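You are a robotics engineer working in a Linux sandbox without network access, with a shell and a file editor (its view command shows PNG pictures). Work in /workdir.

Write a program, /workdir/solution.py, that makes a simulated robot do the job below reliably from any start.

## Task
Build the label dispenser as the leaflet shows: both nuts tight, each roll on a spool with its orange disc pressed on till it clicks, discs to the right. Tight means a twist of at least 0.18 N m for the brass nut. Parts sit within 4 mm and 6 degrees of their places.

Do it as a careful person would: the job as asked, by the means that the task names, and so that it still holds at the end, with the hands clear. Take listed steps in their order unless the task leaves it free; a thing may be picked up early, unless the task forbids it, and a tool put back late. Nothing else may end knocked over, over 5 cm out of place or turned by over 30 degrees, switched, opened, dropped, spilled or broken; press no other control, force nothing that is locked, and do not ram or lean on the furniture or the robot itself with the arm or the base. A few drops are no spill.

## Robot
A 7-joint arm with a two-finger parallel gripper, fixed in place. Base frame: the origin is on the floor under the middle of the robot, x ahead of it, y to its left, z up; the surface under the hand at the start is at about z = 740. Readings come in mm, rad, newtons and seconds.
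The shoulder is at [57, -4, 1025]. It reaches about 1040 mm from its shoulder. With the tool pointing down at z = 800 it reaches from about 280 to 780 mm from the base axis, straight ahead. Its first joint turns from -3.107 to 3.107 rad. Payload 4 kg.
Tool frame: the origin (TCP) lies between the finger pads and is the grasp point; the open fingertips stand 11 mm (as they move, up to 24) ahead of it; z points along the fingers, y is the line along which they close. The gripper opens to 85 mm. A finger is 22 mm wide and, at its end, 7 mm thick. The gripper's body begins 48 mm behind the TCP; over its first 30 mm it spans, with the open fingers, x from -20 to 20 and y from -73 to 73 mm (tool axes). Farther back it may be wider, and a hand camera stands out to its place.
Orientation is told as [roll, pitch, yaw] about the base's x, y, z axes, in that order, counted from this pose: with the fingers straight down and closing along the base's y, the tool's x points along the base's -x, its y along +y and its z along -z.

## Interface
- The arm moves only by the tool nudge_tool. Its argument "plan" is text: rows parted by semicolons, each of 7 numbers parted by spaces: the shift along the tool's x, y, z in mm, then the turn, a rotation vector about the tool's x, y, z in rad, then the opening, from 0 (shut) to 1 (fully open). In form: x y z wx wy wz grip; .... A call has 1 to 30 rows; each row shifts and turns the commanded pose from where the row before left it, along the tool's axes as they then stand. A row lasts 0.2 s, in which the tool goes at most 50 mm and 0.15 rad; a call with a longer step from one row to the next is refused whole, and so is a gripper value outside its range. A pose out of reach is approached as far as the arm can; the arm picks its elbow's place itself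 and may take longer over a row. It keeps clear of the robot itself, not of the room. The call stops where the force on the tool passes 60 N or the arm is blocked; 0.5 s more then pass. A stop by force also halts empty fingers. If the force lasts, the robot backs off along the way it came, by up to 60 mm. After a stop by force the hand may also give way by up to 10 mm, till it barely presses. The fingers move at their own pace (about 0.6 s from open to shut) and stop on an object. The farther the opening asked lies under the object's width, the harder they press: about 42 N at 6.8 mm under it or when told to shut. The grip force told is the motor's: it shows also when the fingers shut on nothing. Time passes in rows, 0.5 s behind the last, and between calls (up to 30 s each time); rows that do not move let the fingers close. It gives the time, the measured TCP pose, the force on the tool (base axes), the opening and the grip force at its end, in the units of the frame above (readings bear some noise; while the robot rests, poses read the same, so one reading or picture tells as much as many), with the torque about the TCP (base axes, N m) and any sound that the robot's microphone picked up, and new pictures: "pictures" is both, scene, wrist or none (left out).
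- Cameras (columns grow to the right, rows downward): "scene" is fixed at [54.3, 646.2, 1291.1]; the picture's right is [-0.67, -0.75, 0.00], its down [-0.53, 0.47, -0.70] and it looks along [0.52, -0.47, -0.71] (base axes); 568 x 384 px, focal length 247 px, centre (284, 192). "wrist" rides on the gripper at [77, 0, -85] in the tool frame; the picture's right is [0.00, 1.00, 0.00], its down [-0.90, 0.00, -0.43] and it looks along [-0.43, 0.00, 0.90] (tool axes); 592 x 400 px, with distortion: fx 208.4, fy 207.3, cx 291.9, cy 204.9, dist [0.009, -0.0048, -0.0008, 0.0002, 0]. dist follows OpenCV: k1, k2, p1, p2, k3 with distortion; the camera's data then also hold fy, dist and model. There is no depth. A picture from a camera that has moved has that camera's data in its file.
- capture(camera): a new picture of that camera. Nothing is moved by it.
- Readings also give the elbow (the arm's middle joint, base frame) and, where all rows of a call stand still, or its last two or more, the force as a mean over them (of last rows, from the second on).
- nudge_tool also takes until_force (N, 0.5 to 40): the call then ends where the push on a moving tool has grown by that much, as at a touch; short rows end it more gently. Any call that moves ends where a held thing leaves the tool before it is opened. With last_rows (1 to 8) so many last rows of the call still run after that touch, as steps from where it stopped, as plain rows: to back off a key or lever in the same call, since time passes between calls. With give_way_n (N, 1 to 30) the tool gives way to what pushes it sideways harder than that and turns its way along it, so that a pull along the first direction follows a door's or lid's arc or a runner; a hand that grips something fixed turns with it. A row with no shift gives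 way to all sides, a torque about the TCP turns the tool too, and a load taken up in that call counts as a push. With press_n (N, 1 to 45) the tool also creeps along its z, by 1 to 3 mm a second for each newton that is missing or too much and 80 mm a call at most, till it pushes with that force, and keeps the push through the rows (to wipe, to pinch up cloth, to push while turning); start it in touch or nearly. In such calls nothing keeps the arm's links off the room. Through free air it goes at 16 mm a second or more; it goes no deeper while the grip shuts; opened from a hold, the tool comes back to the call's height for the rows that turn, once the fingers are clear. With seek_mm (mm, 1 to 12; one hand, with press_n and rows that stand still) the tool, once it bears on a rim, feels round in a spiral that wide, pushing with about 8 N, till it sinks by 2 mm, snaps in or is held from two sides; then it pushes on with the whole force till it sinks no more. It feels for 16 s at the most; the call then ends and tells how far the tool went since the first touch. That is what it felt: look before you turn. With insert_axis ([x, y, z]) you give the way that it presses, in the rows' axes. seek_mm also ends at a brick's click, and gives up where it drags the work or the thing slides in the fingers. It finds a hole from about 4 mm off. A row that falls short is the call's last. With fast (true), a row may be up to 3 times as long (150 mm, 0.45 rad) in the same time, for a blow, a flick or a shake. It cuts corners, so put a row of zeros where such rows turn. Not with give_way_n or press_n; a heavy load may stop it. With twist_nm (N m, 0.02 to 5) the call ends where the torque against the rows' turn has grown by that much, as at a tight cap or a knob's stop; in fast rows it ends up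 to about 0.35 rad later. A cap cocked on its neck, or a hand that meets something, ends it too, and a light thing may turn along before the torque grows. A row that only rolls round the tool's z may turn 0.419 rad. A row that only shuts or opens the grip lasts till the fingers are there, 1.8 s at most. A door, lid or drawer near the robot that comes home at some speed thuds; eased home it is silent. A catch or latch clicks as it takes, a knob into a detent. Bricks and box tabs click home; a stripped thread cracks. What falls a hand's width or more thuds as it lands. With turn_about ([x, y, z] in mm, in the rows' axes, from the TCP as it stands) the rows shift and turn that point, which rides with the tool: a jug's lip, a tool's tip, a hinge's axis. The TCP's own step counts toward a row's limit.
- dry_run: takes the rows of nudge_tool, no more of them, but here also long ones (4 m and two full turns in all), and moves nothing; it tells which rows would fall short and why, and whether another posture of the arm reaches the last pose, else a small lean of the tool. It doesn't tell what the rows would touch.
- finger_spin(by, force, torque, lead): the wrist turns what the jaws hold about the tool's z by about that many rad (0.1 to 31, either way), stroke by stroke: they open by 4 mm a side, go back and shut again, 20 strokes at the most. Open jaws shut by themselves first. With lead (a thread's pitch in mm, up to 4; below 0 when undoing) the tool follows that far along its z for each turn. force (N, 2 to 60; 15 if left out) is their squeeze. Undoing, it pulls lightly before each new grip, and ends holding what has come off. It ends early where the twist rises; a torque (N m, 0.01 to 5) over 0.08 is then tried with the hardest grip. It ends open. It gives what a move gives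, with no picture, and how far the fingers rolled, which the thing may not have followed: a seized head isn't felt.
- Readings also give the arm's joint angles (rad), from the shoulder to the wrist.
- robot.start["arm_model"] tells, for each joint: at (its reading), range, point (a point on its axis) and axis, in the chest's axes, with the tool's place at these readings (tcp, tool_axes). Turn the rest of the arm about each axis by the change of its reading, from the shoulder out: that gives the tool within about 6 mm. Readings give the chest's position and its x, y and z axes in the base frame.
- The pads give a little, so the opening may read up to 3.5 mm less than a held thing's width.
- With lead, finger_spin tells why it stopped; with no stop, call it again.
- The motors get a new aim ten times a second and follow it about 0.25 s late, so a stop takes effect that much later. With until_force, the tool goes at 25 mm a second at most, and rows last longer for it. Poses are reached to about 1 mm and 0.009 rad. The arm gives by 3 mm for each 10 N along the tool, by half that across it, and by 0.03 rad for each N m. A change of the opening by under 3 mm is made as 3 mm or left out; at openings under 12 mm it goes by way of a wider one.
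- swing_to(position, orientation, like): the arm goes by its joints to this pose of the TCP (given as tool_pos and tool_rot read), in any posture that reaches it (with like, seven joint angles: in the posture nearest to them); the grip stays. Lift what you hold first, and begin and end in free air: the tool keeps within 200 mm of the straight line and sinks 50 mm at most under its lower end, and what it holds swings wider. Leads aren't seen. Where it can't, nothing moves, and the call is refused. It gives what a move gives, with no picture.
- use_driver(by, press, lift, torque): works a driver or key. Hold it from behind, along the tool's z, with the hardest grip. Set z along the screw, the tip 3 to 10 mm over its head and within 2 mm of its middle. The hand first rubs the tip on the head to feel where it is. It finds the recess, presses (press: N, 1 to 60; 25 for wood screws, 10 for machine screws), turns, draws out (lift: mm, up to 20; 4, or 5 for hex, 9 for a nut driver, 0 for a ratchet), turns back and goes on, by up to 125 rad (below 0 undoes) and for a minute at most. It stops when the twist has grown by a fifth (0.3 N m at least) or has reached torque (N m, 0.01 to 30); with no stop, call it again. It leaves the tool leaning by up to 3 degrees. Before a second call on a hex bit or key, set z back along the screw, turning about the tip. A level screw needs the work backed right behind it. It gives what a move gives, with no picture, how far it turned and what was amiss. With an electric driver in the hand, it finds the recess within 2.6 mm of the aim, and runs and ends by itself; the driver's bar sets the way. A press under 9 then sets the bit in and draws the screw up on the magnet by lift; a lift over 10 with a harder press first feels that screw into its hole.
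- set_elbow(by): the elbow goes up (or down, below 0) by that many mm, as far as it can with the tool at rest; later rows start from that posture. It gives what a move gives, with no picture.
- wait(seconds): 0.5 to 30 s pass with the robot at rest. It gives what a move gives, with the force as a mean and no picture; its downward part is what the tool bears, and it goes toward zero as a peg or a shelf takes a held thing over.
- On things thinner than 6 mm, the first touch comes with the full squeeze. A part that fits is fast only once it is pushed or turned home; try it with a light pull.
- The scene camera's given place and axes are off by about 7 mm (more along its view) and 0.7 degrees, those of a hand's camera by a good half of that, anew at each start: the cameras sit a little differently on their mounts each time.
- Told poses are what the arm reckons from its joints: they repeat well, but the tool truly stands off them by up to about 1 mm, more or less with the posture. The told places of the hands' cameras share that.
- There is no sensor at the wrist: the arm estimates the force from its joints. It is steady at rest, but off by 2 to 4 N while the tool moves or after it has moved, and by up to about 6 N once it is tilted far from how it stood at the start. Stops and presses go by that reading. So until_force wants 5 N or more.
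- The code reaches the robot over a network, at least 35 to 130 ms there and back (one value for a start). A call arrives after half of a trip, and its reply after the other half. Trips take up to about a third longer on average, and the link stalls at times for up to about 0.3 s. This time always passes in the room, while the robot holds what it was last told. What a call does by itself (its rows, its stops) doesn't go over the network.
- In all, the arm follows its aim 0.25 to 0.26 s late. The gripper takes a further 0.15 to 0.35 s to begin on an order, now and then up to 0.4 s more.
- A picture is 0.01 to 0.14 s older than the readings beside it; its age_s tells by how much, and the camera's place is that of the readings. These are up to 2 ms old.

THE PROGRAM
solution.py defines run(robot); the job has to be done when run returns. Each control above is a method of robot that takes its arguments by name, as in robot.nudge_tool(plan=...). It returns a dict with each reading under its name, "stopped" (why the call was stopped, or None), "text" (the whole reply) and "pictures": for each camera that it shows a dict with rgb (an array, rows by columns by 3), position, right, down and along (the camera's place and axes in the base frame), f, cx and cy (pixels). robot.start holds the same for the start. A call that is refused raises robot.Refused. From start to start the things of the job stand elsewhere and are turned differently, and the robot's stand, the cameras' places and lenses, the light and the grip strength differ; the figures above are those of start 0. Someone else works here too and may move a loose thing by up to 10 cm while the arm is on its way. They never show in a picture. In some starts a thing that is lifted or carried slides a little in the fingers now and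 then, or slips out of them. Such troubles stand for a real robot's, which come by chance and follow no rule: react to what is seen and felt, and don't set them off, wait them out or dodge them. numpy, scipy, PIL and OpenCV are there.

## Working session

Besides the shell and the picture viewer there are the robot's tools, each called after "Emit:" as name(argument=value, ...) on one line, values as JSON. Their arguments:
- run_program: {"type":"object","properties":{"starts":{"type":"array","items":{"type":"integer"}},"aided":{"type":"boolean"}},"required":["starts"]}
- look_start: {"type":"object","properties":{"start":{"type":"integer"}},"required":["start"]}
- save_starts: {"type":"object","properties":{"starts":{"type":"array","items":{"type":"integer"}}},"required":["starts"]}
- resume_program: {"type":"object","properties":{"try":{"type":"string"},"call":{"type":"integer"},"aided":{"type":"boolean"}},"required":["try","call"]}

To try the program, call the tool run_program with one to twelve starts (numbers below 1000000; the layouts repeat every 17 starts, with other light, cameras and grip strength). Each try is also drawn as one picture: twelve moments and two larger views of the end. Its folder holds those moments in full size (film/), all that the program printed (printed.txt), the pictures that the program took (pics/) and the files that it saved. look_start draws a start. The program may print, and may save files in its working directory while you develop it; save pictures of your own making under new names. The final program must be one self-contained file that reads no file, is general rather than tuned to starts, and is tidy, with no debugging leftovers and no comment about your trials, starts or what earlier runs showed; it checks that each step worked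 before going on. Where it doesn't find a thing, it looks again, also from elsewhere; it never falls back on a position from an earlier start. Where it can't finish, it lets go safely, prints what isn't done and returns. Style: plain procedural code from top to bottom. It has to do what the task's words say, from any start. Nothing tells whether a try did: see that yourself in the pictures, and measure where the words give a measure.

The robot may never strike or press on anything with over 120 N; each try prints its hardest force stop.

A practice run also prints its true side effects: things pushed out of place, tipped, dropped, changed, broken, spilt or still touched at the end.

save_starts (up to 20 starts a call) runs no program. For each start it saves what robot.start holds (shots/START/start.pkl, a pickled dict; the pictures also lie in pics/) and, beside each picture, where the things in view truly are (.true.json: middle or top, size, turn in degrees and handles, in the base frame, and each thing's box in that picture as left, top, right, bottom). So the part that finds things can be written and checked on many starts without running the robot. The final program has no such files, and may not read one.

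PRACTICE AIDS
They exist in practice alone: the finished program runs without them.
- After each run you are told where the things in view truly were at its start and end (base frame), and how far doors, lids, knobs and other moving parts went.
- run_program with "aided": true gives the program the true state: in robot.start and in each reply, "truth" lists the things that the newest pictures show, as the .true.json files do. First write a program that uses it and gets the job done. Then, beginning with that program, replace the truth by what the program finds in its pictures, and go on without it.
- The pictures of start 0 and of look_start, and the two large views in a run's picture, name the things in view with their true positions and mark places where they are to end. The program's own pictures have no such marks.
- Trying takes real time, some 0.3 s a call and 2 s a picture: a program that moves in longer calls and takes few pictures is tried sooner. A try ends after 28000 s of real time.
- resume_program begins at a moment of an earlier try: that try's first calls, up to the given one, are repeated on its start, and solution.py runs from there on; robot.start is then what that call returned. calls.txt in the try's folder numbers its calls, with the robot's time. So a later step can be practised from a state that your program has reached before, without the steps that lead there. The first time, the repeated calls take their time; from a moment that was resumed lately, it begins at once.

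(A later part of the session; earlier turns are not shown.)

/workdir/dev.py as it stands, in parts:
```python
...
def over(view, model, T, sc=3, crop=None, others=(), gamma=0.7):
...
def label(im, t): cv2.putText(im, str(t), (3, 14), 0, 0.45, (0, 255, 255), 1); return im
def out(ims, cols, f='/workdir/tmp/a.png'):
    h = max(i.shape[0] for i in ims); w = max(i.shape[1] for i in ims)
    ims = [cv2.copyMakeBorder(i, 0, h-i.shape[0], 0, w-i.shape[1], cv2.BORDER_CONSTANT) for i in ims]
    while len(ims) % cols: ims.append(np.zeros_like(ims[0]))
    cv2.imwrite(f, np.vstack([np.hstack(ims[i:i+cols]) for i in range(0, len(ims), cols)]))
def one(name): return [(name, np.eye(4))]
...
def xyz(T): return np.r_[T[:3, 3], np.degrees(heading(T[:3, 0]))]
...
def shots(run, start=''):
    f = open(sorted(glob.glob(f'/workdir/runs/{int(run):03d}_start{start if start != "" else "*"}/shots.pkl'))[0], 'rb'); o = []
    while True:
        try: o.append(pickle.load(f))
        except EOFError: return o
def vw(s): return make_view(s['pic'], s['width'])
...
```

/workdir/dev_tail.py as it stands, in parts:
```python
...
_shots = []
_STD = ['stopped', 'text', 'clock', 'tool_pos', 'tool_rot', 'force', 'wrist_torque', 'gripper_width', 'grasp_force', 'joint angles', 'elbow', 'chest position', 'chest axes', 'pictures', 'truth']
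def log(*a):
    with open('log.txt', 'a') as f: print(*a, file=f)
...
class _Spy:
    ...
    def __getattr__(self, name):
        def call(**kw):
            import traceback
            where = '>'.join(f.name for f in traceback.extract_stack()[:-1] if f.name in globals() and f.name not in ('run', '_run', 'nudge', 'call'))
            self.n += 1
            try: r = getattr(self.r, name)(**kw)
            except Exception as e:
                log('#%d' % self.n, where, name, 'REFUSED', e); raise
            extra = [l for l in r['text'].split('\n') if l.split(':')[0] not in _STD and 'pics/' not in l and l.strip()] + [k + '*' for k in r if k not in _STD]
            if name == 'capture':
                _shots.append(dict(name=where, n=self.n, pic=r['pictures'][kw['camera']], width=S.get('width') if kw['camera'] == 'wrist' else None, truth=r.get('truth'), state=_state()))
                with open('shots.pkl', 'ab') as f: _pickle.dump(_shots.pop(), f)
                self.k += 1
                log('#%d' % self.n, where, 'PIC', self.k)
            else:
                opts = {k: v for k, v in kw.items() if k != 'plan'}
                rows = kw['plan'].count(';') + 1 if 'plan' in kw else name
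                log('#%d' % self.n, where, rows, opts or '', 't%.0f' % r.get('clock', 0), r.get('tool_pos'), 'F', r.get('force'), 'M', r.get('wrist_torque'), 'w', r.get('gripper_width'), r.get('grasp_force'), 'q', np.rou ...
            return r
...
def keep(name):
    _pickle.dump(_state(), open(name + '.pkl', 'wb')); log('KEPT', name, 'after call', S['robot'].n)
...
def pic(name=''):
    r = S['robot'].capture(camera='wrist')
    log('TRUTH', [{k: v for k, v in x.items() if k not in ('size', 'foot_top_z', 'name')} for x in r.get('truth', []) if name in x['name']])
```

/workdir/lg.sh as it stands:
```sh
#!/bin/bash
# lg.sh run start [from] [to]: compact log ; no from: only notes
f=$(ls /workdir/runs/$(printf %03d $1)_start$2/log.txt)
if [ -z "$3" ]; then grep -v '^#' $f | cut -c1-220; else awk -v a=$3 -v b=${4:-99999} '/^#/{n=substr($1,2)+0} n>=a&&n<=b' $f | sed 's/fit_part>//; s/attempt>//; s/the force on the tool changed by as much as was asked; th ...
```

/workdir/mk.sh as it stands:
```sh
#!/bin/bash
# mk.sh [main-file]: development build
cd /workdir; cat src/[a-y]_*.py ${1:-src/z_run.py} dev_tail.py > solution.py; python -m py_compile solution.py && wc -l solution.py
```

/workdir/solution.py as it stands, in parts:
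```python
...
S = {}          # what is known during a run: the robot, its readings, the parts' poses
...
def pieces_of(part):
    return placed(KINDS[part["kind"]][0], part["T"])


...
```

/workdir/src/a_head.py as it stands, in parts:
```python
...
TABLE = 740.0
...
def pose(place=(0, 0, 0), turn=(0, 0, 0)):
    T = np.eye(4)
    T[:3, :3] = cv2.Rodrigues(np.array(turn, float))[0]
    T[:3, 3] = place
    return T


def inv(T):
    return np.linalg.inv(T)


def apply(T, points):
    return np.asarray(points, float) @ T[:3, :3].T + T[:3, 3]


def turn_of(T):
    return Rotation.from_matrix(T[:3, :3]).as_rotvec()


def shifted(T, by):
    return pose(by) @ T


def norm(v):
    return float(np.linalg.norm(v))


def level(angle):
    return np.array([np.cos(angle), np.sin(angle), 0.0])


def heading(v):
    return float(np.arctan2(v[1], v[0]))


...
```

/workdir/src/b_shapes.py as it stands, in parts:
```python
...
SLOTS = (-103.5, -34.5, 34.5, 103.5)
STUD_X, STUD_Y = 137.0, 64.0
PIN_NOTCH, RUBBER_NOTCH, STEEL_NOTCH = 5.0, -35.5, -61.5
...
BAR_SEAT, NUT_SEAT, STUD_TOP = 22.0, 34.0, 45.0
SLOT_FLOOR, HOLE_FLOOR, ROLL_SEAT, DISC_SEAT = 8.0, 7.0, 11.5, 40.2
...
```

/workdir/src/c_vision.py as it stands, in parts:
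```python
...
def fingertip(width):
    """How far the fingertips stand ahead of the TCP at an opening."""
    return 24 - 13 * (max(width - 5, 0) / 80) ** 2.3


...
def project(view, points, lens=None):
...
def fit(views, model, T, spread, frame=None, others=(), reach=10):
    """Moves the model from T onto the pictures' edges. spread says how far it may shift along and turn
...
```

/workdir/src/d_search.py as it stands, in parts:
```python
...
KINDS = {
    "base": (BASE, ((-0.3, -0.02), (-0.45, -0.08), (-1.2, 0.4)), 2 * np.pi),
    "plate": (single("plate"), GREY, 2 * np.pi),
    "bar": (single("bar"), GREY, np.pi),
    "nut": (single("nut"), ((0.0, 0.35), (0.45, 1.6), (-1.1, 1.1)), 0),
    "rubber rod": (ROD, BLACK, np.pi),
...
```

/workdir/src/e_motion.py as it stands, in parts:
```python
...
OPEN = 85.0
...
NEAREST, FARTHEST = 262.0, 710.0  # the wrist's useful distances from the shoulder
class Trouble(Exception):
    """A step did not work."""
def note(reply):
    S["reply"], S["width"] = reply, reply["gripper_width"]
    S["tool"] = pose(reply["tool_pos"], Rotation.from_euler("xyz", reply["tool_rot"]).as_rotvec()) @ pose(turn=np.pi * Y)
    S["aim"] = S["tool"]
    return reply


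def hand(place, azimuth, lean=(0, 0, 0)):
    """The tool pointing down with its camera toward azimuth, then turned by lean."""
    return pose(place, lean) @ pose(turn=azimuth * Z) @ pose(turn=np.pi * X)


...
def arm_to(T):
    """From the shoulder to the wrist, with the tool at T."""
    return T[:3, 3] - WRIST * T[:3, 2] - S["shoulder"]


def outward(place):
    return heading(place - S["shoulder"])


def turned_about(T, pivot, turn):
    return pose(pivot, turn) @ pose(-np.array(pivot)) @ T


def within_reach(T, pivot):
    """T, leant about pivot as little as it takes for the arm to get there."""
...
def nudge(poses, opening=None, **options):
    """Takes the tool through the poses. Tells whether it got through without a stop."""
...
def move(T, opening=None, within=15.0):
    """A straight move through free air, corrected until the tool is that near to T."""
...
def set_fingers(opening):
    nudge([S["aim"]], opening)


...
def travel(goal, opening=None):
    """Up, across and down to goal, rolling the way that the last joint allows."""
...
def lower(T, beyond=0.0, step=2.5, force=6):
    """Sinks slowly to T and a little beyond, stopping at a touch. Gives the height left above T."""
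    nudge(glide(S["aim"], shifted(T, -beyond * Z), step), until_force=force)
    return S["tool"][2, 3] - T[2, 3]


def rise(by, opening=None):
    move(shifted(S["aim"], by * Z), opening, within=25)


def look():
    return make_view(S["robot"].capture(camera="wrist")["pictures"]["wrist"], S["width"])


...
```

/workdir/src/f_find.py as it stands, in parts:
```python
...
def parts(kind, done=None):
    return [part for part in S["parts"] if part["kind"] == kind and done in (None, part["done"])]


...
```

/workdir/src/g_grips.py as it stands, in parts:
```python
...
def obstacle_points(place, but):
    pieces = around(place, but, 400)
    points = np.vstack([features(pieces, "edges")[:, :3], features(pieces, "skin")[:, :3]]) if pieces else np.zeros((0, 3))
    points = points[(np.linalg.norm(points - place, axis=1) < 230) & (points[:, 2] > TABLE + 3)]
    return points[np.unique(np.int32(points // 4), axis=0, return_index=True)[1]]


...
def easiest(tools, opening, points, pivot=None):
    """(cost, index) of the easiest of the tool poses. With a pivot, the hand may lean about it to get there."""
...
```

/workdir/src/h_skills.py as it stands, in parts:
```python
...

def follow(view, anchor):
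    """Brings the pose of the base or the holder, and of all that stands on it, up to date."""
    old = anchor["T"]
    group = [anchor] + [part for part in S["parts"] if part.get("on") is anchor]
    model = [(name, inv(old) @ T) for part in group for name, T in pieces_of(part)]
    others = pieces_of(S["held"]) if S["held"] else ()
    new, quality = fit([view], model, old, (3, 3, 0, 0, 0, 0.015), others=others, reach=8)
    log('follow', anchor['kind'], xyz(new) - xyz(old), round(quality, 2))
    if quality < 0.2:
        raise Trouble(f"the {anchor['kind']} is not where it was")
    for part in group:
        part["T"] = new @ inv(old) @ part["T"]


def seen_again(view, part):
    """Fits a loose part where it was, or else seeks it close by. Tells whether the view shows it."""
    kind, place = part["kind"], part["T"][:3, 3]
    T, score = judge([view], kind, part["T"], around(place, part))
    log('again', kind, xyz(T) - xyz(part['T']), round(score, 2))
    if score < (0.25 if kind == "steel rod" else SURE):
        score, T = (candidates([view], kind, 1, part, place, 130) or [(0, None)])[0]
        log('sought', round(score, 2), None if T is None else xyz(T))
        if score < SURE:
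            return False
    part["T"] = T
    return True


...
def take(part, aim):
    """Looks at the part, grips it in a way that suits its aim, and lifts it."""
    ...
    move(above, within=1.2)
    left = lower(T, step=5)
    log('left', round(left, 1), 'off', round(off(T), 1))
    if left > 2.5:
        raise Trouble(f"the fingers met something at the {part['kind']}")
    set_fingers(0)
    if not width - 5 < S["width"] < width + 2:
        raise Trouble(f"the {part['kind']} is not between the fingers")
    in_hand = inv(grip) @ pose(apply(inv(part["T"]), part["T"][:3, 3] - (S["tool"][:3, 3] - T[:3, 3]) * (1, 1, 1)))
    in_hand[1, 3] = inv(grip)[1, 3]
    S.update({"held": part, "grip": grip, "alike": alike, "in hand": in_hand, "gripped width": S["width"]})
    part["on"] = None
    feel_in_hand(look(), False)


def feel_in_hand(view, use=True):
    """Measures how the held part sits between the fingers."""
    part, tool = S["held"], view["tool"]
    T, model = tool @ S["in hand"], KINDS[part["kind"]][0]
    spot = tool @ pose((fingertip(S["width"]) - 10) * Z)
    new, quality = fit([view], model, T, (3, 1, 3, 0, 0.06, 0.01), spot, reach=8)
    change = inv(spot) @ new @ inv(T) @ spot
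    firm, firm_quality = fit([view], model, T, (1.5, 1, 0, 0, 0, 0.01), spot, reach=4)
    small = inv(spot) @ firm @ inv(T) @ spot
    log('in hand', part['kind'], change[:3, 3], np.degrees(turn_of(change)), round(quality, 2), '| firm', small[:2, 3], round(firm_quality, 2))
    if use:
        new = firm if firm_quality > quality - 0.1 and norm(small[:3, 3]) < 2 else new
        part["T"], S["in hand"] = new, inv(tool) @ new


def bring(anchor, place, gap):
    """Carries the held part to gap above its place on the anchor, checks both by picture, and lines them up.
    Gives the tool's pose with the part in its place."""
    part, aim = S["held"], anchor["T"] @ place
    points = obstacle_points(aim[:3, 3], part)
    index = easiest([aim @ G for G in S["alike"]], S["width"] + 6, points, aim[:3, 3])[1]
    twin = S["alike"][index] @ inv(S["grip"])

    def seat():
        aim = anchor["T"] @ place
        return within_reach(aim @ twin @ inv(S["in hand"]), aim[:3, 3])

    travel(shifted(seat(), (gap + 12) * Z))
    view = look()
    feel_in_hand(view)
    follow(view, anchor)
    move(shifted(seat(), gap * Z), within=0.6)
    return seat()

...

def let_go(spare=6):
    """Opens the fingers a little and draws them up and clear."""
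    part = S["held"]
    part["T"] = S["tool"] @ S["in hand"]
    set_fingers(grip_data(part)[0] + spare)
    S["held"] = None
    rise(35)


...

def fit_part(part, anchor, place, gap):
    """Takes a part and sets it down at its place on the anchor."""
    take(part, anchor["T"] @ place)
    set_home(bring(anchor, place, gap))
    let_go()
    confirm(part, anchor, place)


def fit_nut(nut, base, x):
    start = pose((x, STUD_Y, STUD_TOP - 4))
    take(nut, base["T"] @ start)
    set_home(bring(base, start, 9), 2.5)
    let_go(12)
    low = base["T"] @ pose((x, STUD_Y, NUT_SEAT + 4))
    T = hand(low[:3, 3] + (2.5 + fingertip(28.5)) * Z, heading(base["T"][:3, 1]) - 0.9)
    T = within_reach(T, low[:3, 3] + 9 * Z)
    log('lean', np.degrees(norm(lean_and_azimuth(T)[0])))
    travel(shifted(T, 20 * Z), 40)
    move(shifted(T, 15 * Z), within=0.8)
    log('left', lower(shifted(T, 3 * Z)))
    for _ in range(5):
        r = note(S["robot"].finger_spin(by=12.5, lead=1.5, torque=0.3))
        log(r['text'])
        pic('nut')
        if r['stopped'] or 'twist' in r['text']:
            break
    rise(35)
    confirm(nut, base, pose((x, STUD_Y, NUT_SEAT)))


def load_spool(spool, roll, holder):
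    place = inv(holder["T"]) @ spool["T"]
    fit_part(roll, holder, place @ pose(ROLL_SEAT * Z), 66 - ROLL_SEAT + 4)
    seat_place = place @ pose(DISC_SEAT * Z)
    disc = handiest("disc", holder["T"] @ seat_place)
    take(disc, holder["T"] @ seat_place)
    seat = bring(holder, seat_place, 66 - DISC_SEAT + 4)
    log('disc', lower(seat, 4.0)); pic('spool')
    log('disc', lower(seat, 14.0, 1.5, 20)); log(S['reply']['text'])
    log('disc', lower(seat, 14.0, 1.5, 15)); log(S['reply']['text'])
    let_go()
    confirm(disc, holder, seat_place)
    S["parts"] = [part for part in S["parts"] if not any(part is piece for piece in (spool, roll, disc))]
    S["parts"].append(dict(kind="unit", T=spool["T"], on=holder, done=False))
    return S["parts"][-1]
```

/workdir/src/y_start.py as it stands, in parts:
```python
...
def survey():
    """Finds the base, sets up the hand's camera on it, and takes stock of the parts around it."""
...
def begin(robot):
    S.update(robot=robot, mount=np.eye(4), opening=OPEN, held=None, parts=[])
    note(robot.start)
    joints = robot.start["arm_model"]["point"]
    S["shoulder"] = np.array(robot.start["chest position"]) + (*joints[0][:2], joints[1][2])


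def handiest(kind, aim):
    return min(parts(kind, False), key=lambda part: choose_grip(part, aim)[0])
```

View /workdir/runs/014_start19/film.png

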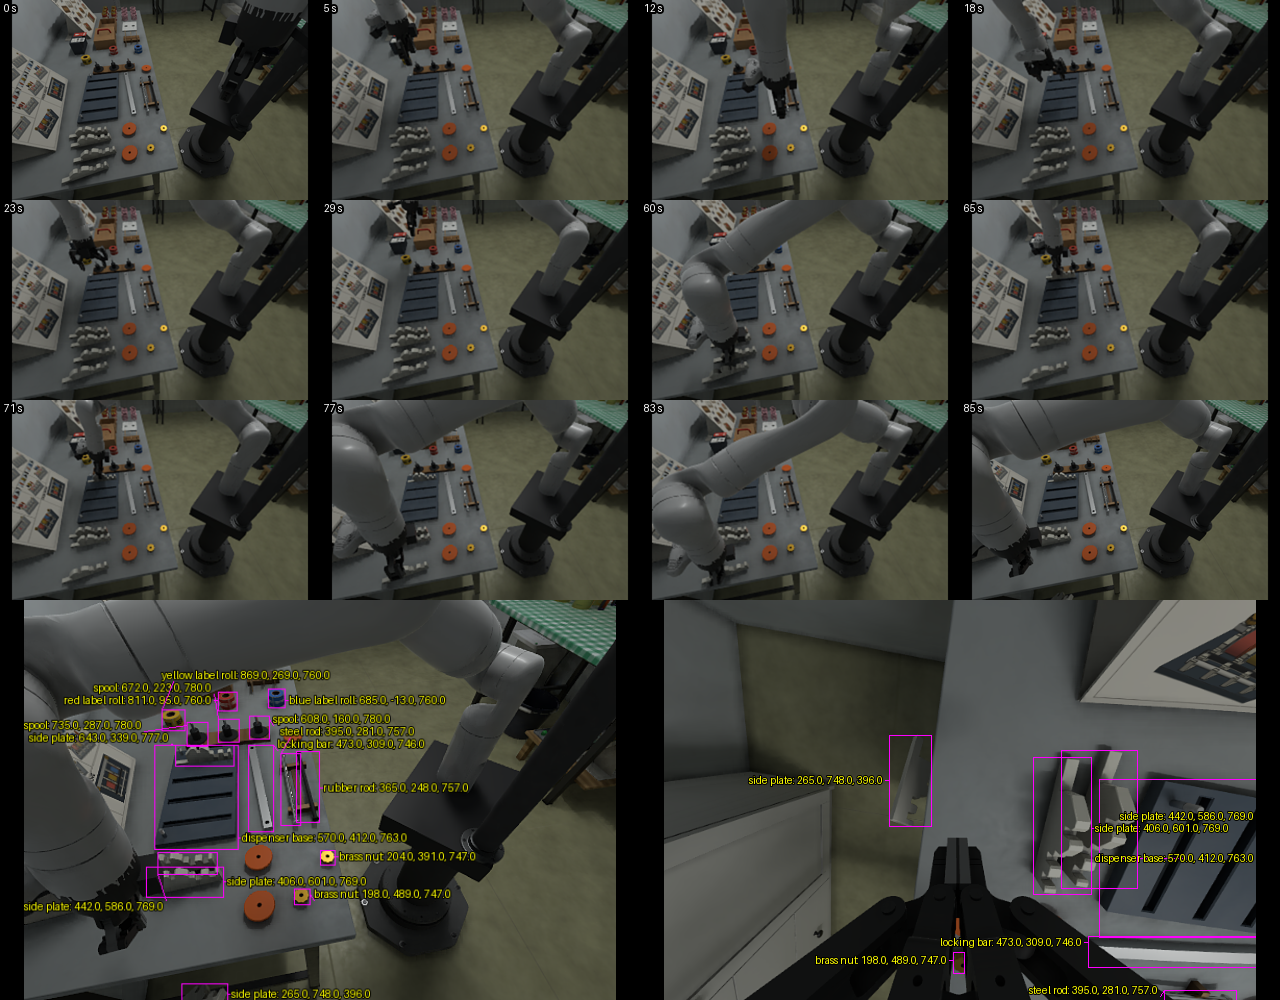

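```bash
cd /workdir && python - <<'E'
s=open('/workdir/dev_tail.py').read()
s=s.replace("'pictures', 'truth']","'pictures', 'truth', 'mean force', \"joints allow a turn about the tool's z of\"]").replace(" + [k + '*' for k in r if k not in _STD]","")
s=s.replace("r['stopped'] or '', ' | '.join(extra))","r['stopped'] or '' if not extra else '', ' | '.join(extra))")
open('/workdir/dev_tail.py','w').write(s)
E
stat -c '%y %n' runs/014*/{solution.py,log.txt,film.png} runs/010*/{solution.py,film.png} | cut -c12-19,36-; grep -v '^#' runs/014_start17/log.txt | grep -v '^[a-z_ ]*:' | tail -22 | cut -c1-250; grep -E '^#(133|135|151|120) ' runs/014_start17/log.txt | sed 's/joints allow[^]]*]//g' | cut -c1-900
cat > t12.py <<'E'
from dev import *
sh=shots(14,17); ims=[]
for i in (10,30):
    s=sh[i]; S.update(s['state']); v=vw(s)
    model=[p for part in S['parts'] if part['kind']=='base' or part.get('on') is S['parts'][0] for p in pieces_of(part)]
    ims.append(over(v,model,np.eye(4),2,others=pieces_of(S['held'])))
out(ims,1)
E
python t12.py
```

```text
01:27:52 runs/014_start17/solution.py
01:27:51 runs/014_start19/solution.py
01:42:55 runs/014_start17/log.txt
01:29:48 runs/014_start19/log.txt
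00:00:00 runs/014_start17/film.png
00:00:00 runs/014_start19/film.png
00:52:13 runs/010_start17/solution.py
00:52:14 runs/010_start19/solution.py
00:51:50 runs/010_start20/solution.py
00:52:12 runs/010_start21/solution.py
00:51:30 runs/010_start23/solution.py
00:51:50 runs/010_start24/solution.py
00:51:30 runs/010_start25/solution.py
00:52:13 runs/010_start26/solution.py
00:51:48 runs/010_start27/solution.py
00:51:30 runs/010_start29/solution.py
00:51:52 runs/010_start30/solution.py
00:51:30 runs/010_start32/solution.py
00:00:00 runs/010_start17/film.png
00:00:00 runs/010_start19/film.png
00:00:00 runs/010_start20/film.png
00:00:00 runs/010_start21/film.png
00:00:00 runs/010_start23/film.png
00:00:00 runs/010_start24/film.png
00:00:00 runs/010_start25/film.png
00:00:00 runs/010_start26/film.png
00:00:00 runs/010_start27/film.png
00:00:00 runs/010_start29/film.png
00:00:00 runs/010_start30/film.png
00:00:00 runs/010_start32/film.png
in hand nut [-2.38 -0.25  3.12] [ 0.   -0.14  0.04] 0.6 | firm [-0.05  0.06] 0.4
in hand nut [-2.32 -0.16  3.1 ] [ 0.   -0.86  0.21] 0.62 | firm [ 0.09 -0.11] 0.58
follow base [ 0.09 -1.83  0.   -0.37] 0.53
seated 4.6
pushed 4.3
sought -0.1 [-2.01  0.64]
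lean 8.592990582998203e-22
left 0.07677003812932526
TRUTH [{'centre': [38.0, 452.0, 747.0], 'yaw': 39.0, 'tilt': 0}, {'centre': [419.0, 547.0, 786.0], 'yaw': -42.0, 'tilt': 0}]
TRUTH [{'centre': [38.0, 452.0, 747.0], 'yaw': 39.0, 'tilt': 0}, {'centre': [419.0, 547.0, 784.0], 'yaw': -32.0, 'tilt': 0}]
TRUTH [{'centre': [38.0, 452.0, 747.0], 'yaw': 39.0, 'tilt': 0}, {'centre': [419.0, 547.0, 782.0], 'yaw': -27.0, 'tilt': 0}]
TRUTH [{'centre': [38.0, 452.0, 747.0], 'yaw': 39.0, 'tilt': 0}, {'centre': [419.0, 547.0, 780.0], 'yaw': -88.0, 'tilt': 0}]
confirm nut [-1.1  -0.24 -0.48] [-1.92 -0.38  0.78] 0.67
take nut [ 40.6  451.95 740.     0.  ] cost 2.1 tilt 0
again nut [-1.25 -0.12  0.    0.  ] 0.66
left 0.2 off 0.2
in hand nut [-2.28  0.16  2.37] [ 0.   -3.26 -0.19] 0.72 | firm [-0.36  0.06] 0.71
in hand nut [-1.45  0.24  1.27] [-0.   -2.72  0.16] 0.59 | firm [-0.61  0.21] 0.59
follow base [-0.59  1.57  0.    0.78] 0.5
seated 8.4
pushed 7.9
sought 7.0 [-2.93  2.34]
#120 fit_nut>set_home 1 {'press_n': 10, 'seek_mm': 4, 'insert_axis': [np.float64(0.0019999986666670556), np.float64(-0.002999989500013025), np.float64(0.9999935000130417)]} t239 [419.1, 546.5, 806.9] F [2.5, 1.5, 0.3] M [-0.14, 0.12, 0.1] w 28.8 33.6 q [ 1.   1.  -0.1  0.9  0.1  1.2  1.3] stopped in row 1: it sank and bears again, or is held from two sides; the commanded pose is now the measured one mean force: [0.4, 0.23, 7.42] |  | the tool went since the first touch: [-2.7, 0.1, -4.4] | stopped in row 1: it sank and bears again, or is held from two sides; the commanded pose is now the measured one | mean force* | joints allow a turn about the tool's z of* | the tool went since the first touch* | stopped in row 1*
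#133 fit_nut finger_spin {'by': 12.5, 'lead': 1.5, 'torque': 0.3} t489 [419.1, 546.7, 798.3] F [1.5, -1.1, -0.7] M [0.18, 0.1, 0.15] w 43.5 0.1 q [ 1.   1.   0.1  1.  -0.1  1.1 -1.2] the twist at the wrist rose to the torque asked for mean force: [1.29, -0.92, -0.68] | fingers rolled: 6.458 | strokes: 8 | mean force* | fingers rolled* | strokes*
#135 fit_nut>rise>move 2  t491 [418.9, 546.5, 833.2] F [-0.3, 0.7, -0.6] M [-0.1, -0.18, -0.05] w 39.6 0.1 q [ 1.   1.   0.1  0.9 -0.1  1.2 -1.2]   | joints allow a turn about the tool's z of*
#151 fit_nut>set_home 1 {'press_n': 10, 'seek_mm': 4, 'insert_axis': [np.float64(1.2246167954232893e-16), np.float64(0.006999942833473391), np.float64(0.9999755001000412)]} t528 [609.7, 355.2, 814.0] F [0.5, -2.8, 9.5] M [0.04, 0.18, 0.2] w 29.5 34.5 q [ 0.7  1.   0.2  0.9 -0.2  1.2 -1.3]  mean force: [0.82, 1.35, 7.53] |  | the tool went since the first touch: [-2.8, 1.9, -0.6] | mean force* | joints allow a turn about the tool's z of* | the tool went since the first touch*
```

View /workdir/tmp/a.png

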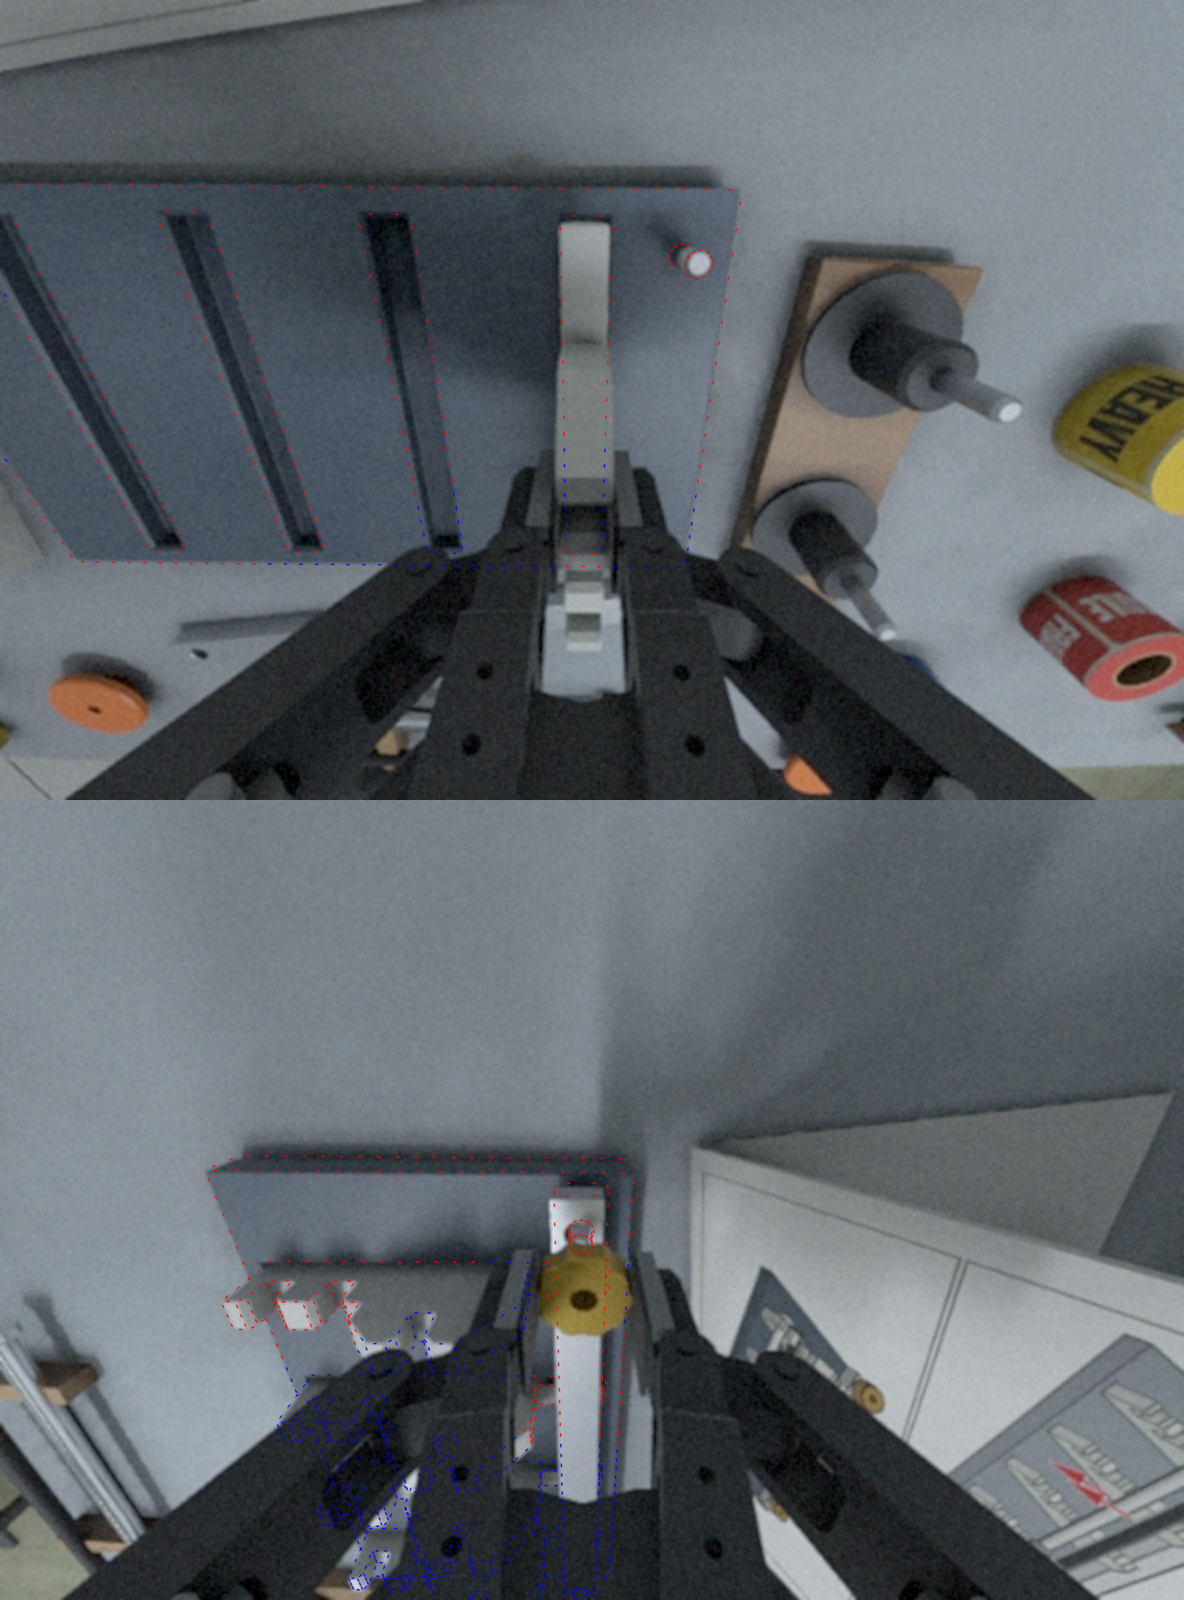

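```bash
cd /workdir && cat > t12.py <<'E'
from dev import *
sh=shots(14,17); ims=[]
for i in (24,25,26,27,30):
    s=sh[i]; S.update(s['state']); v=vw(s)
    bar=[p for p in S['parts'] if p['kind']=='bar'][0]
    T=bar['T'] if not S['held'] or S['held']['kind']!='bar' else v['tool']@S['in hand']
    if i==27: T=S['parts'][0]['T']@pose((0,STUD_Y,BAR_SEAT))
    print(i,s['name'],[(t['centre'],t['yaw'],t['tilt']) for t in s['truth'] if 'bar' in t['name']], xyz(T))
    im=over(v,one('bar'),T,5,gamma=0.8)
    for x in ((-143,143) if i!=30 else (-143,143)):
        c=np.int32((project(v,apply(T,[(x,0,12)]))[0]+.5)*5)
        if 100<c[0]<2860 and 100<c[1]<1900: ims.append(label(im[max(c[1]-150,0):c[1]+150,max(c[0]-150,0):c[0]+150].copy(),f'{i} {x}'))
out(ims,4)
E
python t12.py
```

```text
24 fit_part>take>look [([371.0, 298.0, 746.0], -36.0, 0)] [372.11 297.93 740.   143.7 ]
25 fit_part>take>look [([371.0, 299.0, 746.0], -36.0, 0)] [372.73 297.89 740.09 143.69]
26 fit_part>bring>look [([516.0, 450.0, 807.0], 134.0, 0)] [516.37 450.7  802.32 -45.52]
27 fit_part>confirm>look [([515.0, 449.0, 768.0], 135.0, 0)] [515.84 450.11 762.   -45.41]
30 fit_nut>bring>look [([515.0, 449.0, 768.0], 135.0, 0)] [515.84 450.11 762.   -45.41]
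```

View /workdir/tmp/a.png

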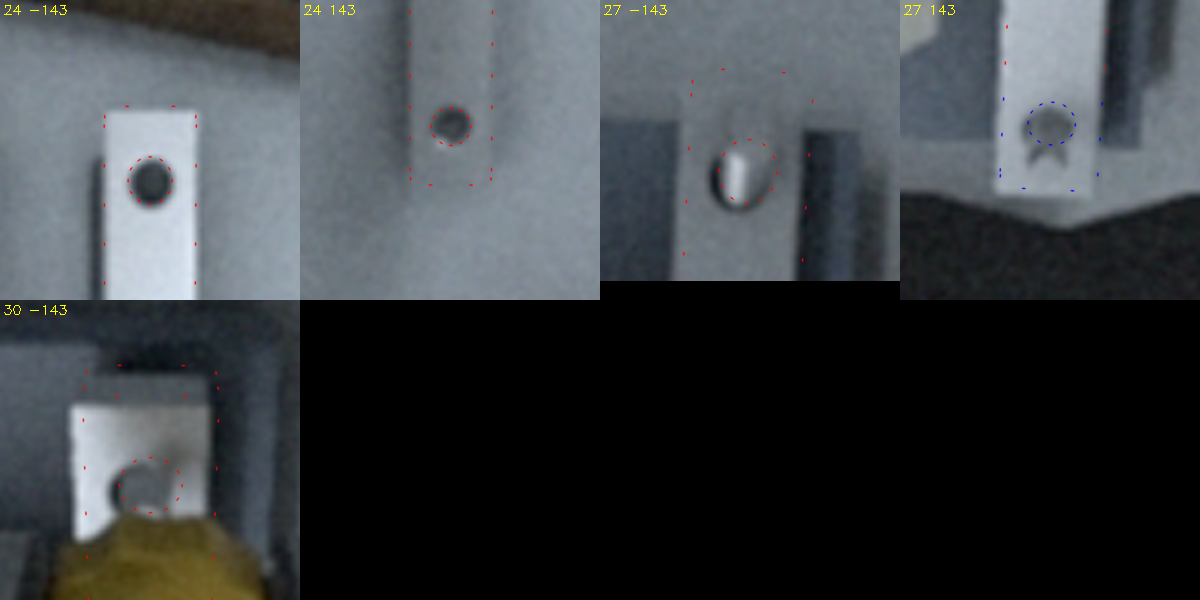

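```bash
cd /workdir && sed -i 's/| sed .s\/fit_part/| sed "s\/ *|* *joints allow[^]]*]\/\/g; s\/ *|* *mean force: [^]]*]\/\/g; s\/ | [a-z 0-9'"'"']*\\*\/\/g" &/' lg.sh; W=300 ./lg.sh 14 17 27 33;  W=300 ./lg.sh 14 17 98 103
```

```text
#27 bring>travel>move 3  t67 [543.0, 331.6, 828.4] F [1.3, 2.1, -0.8] M [-0.42, 0.04, 0.1] w 14.0 33.8 q [ 0.5  0.9 -0.2  1.3  0.2  1.   0.1]
#28 bring>look PIC 10
in hand plate [-1.62  0.01 -0.13] [ 0.   -0.11 -0.12] 0.77 | firm [-1.82  0.01] 0.76
follow base [0.24 0.31 0.   0.03] 0.78
#29 bring>move 1  t68 [544.1, 333.1, 817.3] F [0.5, 1.4, -0.1] M [-0.14, -0.07, 0.09] w 14.0 33.8 q [ 0.5  0.9 -0.2  1.3  0.2  1.   0. ]
#30 set_home>lower 9 {'until_force': 6} t70 [543.8, 332.6, 810.2] F [1.0, 0.5, 1.2] M [-0.26, 0.18, 0.07] w 14.0 33.7 q [ 0.5  0.9 -0.2  1.3  0.2  1.   0. ] stopped in row 6: TOUCH's line, as far along as the tool got | stopped in row 6: TOUCH's line, as far along as the tool got
seated 8.3
#31 set_home>lower 6 {'until_force': 12} t72 [543.2, 331.9, 806.4] F [-1.3, -1.6, 2.8] M [-0.07, 0.25, 0.04] w 14.0 33.2 q [ 0.5  0.9 -0.2  1.3  0.2  1.   0. ] stopped in row 6: TOUCH's line, as far along as the tool got | stopped in row 6: TOUCH's line, as far along as the tool got
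pushed 4.5
#32 set_home 1 {'press_n': 10, 'seek_mm': 4, 'insert_axis': [np.float64(0.004999979166692831), np.float64(-0.0029999580001364), np.float64(0.999983000085667)]} t84 [543.3, 333.6, 801.3] F [0.9, -0.1, -0.4] M [-0.12, -0.04, -0.04] w 14.0 33.3 q [ 0.5  0.9 -0.2  1.2  0.2  1.   0. ] stopped in row 1: i
sought -0.6 [-1.21  0.93]
#33 let_go>set_fingers 1  t85 [543.4, 333.6, 801.4] F [1.0, 0.2, 0.3] M [-0.14, -0.03, -0.03] w 20.4 0.1 q [ 0.5  0.9 -0.2  1.2  0.2  1.   0. ]
#98 bring>look PIC 26
in hand bar [-1.98 -0.11  3.25] [-0.    1.15  0.07] 0.78 | firm [-1.27 -0.15] 0.82
follow base [ 0.27 -0.58  0.   -0.13] 0.64
#99 bring>move 1  t185 [513.0, 453.3, 818.6] F [1.4, 1.8, -1.9] M [-0.13, 0.16, 0.21] w 20.0 34.2 q [ 0.5  1.  -0.2  1.  -0.2  1.2  1.8]
#100 set_home>lower 14 {'until_force': 6} t188 [512.8, 453.1, 796.2] F [0.6, 2.1, 1.1] M [-0.19, 0.18, 0.21] w 20.0 33.8 q [ 0.5  1.1 -0.2  1.  -0.2  1.2  1.8] stopped in row 12: TOUCH's line, as far along as the tool got | stopped in row 12: TOUCH's line, as far along as the tool got
seated 5.57
#101 set_home>lower 5 {'until_force': 12} t190 [512.7, 453.1, 796.2] F [1.4, 1.9, 0.8] M [-0.05, 0.43, 0.25] w 20.0 34.1 q [ 0.5  1.1 -0.2  1.  -0.2  1.2  1.8] stopped in row 5: TOUCH's line, as far along as the tool got | stopped in row 5: TOUCH's line, as far along as the tool got
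pushed 5.57
#102 set_home 1 {'press_n': 10, 'seek_mm': 4, 'insert_axis': [np.float64(-0.34383700856284694), np.float64(-0.0018780574387826376), np.float64(0.939027467352691)]} t207 [512.5, 451.0, 790.5] F [-0.7, 5.8, 7.4] M [0.0, 0.35, -0.71] w 20.4 33.7 q [ 0.5  1.1 -0.2  1.  -0.1  1.1  1.8] | the tool went si
sought -0.13 [-0.31 -2.38]
#103 let_go>set_fingers 1  t209 [512.7, 451.1, 790.5] F [1.1, 2.4, 0.1] M [-0.27, 0.05, 0.08] w 26.5 0.0 q [ 0.5  1.1 -0.2  1.  -0.1  1.1  1.8]
```

```bash
cd /workdir && python - <<'E'
import re
s=open('src/h_skills.py').read()
a=s.index('def follow('); b=s.index('def seen_again')
s=s[:a]+'''def follow(view, anchor):
    """The pose of the base or the holder as the view shows it. If it has moved, what stands on it moves along."""
    old, model = anchor["T"], KINDS[anchor["kind"]][0]
    load = [part for part in S["parts"] if part.get("on") is anchor]
    others = [piece for part in [*load, S["held"]] if part for piece in pieces_of(part)]
    if anchor["kind"] == "holder":
        model = model + [(name, inv(old) @ T) for part in load for name, T in pieces_of(part)]
        others = pieces_of(S["held"]) if S["held"] else ()
    new, quality = fit([view], model, old, (1.5, 1.5, 0, 0, 0, 0.003), others=others, reach=5)
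    log('follow', anchor['kind'], xyz(new) - xyz(old), round(quality, 2))
    if quality < 0.2:
        raise Trouble(f"the {anchor['kind']} is not where it was")
    return new


'''+s[b:]
a=s.index('    in_hand = inv(grip) @ pose('); b=s.index('def let_go')
s=s[:a]+'''    in_hand = inv(grip)
    in_hand[[0, 2], 3] = (inv(S["tool"]) @ part["T"])[[0, 2], 3]
    S.update({"held": part, "grip": grip, "alike": alike, "in hand": in_hand, "gripped width": S["width"]})
    part["on"] = None
    view = look()
    S["in hand"] = in_fingers(view, (2, 0.6, 0, 0, 0, 0.005))[0]
    S["bias"] = inv(in_fingers(view, (3, 0.6, 3, 0, 0.06, 0.005))[0]) @ S["in hand"]


def in_fingers(view, spread):
    """The held part's pose in the tool frame as the view shows it, and how well it is seen."""
    tool = view["tool"]
    spot = tool @ pose((fingertip(S["width"]) - 10) * Z)
    T, quality = fit([view], KINDS[S["held"]["kind"]][0], tool @ S["in hand"], spread, spot, reach=3 + int(2 * spread[2]))
    change = inv(spot) @ T @ inv(tool @ S["in hand"]) @ spot
    log('   in hand', S['held']['kind'], change[:3, 3], round(np.degrees(turn_of(change))[1], 1), round(quality, 2))
    return inv(tool) @ T, quality


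def check_hold(view):
    """Finds out whether the held part has slid in the fingers, and where to."""
    still, quality = in_fingers(view, (0.8, 0.4, 0, 0, 0, 0.003))
    slid, slid_quality = in_fingers(view, (6, 0.6, 6, 0, 0.12, 0.005))
    if slid_quality > quality + 0.08 or norm((still - S["in hand"])[:3, 3]) > 0.9:
        log('SLID')
        S["in hand"] = slid @ S["bias"]
    S["held"]["T"] = view["tool"] @ S["in hand"]


def bring(anchor, place, gap):
    """Carries the held part to gap above its place on the anchor, checks both by picture, and lines them up.
    Gives the tool's pose with the part in its place."""
    aim = anchor["T"] @ place
    points = obstacle_points(aim[:3, 3], S["held"])
    index = easiest([aim @ G for G in S["alike"]], S["width"] + 6, points, aim[:3, 3])[1]
    twin = S["alike"][index] @ inv(S["grip"])
    travel(shifted(within_reach(aim @ twin @ inv(S["in hand"]), aim[:3, 3]), (gap + 12) * Z))
    view = look()
    check_hold(view)
    aim = follow(view, anchor) @ place
    seat = within_reach(aim @ twin @ inv(S["in hand"]), aim[:3, 3])
    move(shifted(seat, gap * Z), within=0.6)
    return seat


def set_home(seat, caught):
    """Lowers the held part to its seat, feeling for the opening if it stops higher than caught above it."""
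    left = lower(seat, 4.0)
    log('seated', round(left, 2))
    if left > 2.5:
        left = lower(seat, 4.0, force=12)
        log('pushed', round(left, 2))
    if left > caught:
        nudge([S["aim"]], press_n=10, seek_mm=4, insert_axis=(-S["aim"][2, :3]).tolist())
        left = S["tool"][2, 3] - seat[2, 3]
        log('sought', round(left, 2), S['tool'][:2, 3] - seat[:2, 3])
    if left > caught:
        raise Trouble(f"the {S['held']['kind']} does not go in")


'''+s[b:]
s=s.replace("def fit_part(part, anchor, place, gap):","def fit_part(part, anchor, place, depth):").replace("    set_home(bring(anchor, place, gap))\n","    set_home(bring(anchor, place, depth + 5), 0.6 * depth)\n")
a=s.index('def fit_nut'); b=s.index('def load_spool')
s=s[:a]+'''def drive(rows, **options):
    """Like nudge, with an opening for each pose."""
    steps = [inv(a) @ b for a, (b, _) in zip([S["aim"]] + [T for T, _ in rows], rows)]
    plan = "; ".join(" ".join(f"{v:.4f}" for v in (*step[:3, 3], *turn_of(step), opening / OPEN)) for step, (_, opening) in zip(steps, rows))
    S["opening"] = rows[-1][1]
    return note(S["robot"].nudge_tool(plan=plan, **options))


def nut_hand(base, x, height):
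    """The tool's pose halfway through a stroke on the nut, and the stroke's width."""
    centre = apply(base["T"], (x, STUD_Y, height))
    for tilt in np.radians((0, 10, 13, 16, 19, 22)):
        azimuth, sweep = (outward(centre), 1.5) if tilt else (heading(base["T"][:3, 1]) - 1.7, 2.0)
        depth = (7 - 11 * np.sin(tilt)) / np.cos(tilt)
        T = hand(centre + 9.5 * Z, azimuth, tilt * np.cross(level(azimuth), Z)) @ pose((depth - fingertip(28.5)) * Z)
        if norm(arm_to(turned_about(T, centre, sweep / 2 * Z))) < FARTHEST + 4:
            break
    return T, centre, sweep, tilt


def spin_nut(base, x, height, turns):
    T, centre, sweep, tilt = nut_hand(base, x, height)
    log('tilt', np.degrees(tilt))
    count = 5
    stroke = [turned_about(T, centre, a * Z) for a in np.linspace(sweep / 2, -sweep / 2, count + 1)]
    travel(shifted(stroke[0], 20 * Z), 39)
    move(shifted(stroke[0], 15 * Z), within=0.8)
    log('left', lower(stroke[0]))
    for k in range(round(turns * 2 * np.pi / sweep)):
        here = [shifted(T, -k * sweep * 0.2 * Z) for T in stroke]
        drive([(here[0], 39), (here[0], 20)] + [(T, 20) for T in here[1:]], fast=bool(tilt), twist_nm=0.45)
        if S["reply"]["stopped"] or "stopped in row" in S["reply"]["text"]:
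            log('STOP', k); break
        S["aim"] = here[-1] @ pose(0.5 * (inv(here[-1]) @ S["tool"])[:3, 3], turn_of(inv(here[-1]) @ S["tool"]))
        drive([(S["aim"], 39)] + [(T, 39) for T in here[-2::-1]], fast=bool(tilt))
        if k % 6 == 5: pic('nut')
    pic('nut')
    return centre


def start_nut(nut, base, x):
    start = pose((x, STUD_Y, STUD_TOP - 4))
    take(nut, base["T"] @ start)
    set_home(bring(base, start, 9), 2.5)
    let_go(12)


'''+s[b:]
s=s.replace("66 - ROLL_SEAT + 4)\n    seat_place","66 - ROLL_SEAT)\n    seat_place")
open('src/h_skills.py','w').write(s)
E
cat > x4.py <<'E'
def torque_curve(centre, n):
    set_fingers(20)
    for i in range(n):
        nudge([turned_about(S['aim'], centre, -0.08 * Z)])
    set_fingers(39)
def job(robot):
    import os
    mode = int(os.getcwd().split('start')[-1]) // 17
    begin(robot); survey(); keep('surveyed')
    base, holder = parts("base")[0], parts("holder")[0]
    for spool in parts("spool"):
        log('spool', (inv(holder['T']) @ spool['T'])[:3, 3], spool['T'][:3, 2])
        spool.update(T=pose((*apply(spool['T'], 12 * Z)[:2], TABLE + HOLE_FLOOR)), on=holder)
    for x in (SLOTS[::-1] if mode % 2 else SLOTS[::-3]):
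        place = pose((x, 0, SLOT_FLOOR))
        fit_part(handiest("plate", base["T"] @ place), base, place, 18 - SLOT_FLOOR)
    if mode % 2 == 0:
        fit_part(parts("bar")[0], base, pose((0, STUD_Y, BAR_SEAT)), 23)
        for x in (-STUD_X, STUD_X):
            nut = handiest("nut", base["T"] @ pose((x, STUD_Y, STUD_TOP)))
            start_nut(nut, base, x)
            nut.update(T=base['T'] @ pose((x, STUD_Y, NUT_SEAT)), on=base, done=True)
            centre = spin_nut(base, x, STUD_TOP - 4, 5 if x < 0 else 9)
            if x < 0: rise(35)
        set_fingers(39); pic('bar')
        centre = spin_nut(base, -STUD_X, NUT_SEAT + 1, 3)
        set_fingers(39); pic('bar')
        for rep in range(2):
            T, centre, sweep, tilt = nut_hand(base, -STUD_X, NUT_SEAT)
            move(turned_about(T, centre, 0.6 * Z))
            torque_curve(centre, 12); pic('nut')
        rise(35)
        return
    for kind, y in (("rubber rod", RUBBER_NOTCH), ("steel rod", STEEL_NOTCH)):
        fit_part(parts(kind)[0], base, pose((0, y, 34.7)), 14)
    for colour, x in (("red", -69), ("yellow", 0), ("blue", 69)):
        spool = min(parts("spool"), key=lambda p: (inv(base["T"]) @ p["T"])[1, 3])
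        unit = load_spool(spool, parts(colour + " roll")[0], holder)
        fit_part(unit, base, pose((x - 32.5, PIN_NOTCH, 54), np.pi / 2 * Y), 16)
    rise(80)
def run(robot):
    try: job(robot)
    except Exception as e:
        import traceback
        log('FAILED', traceback.format_exc()[-400:]); robot.wait(seconds=1); pic('')
E
./mk.sh x4.py
```

```text
1235 solution.py
```

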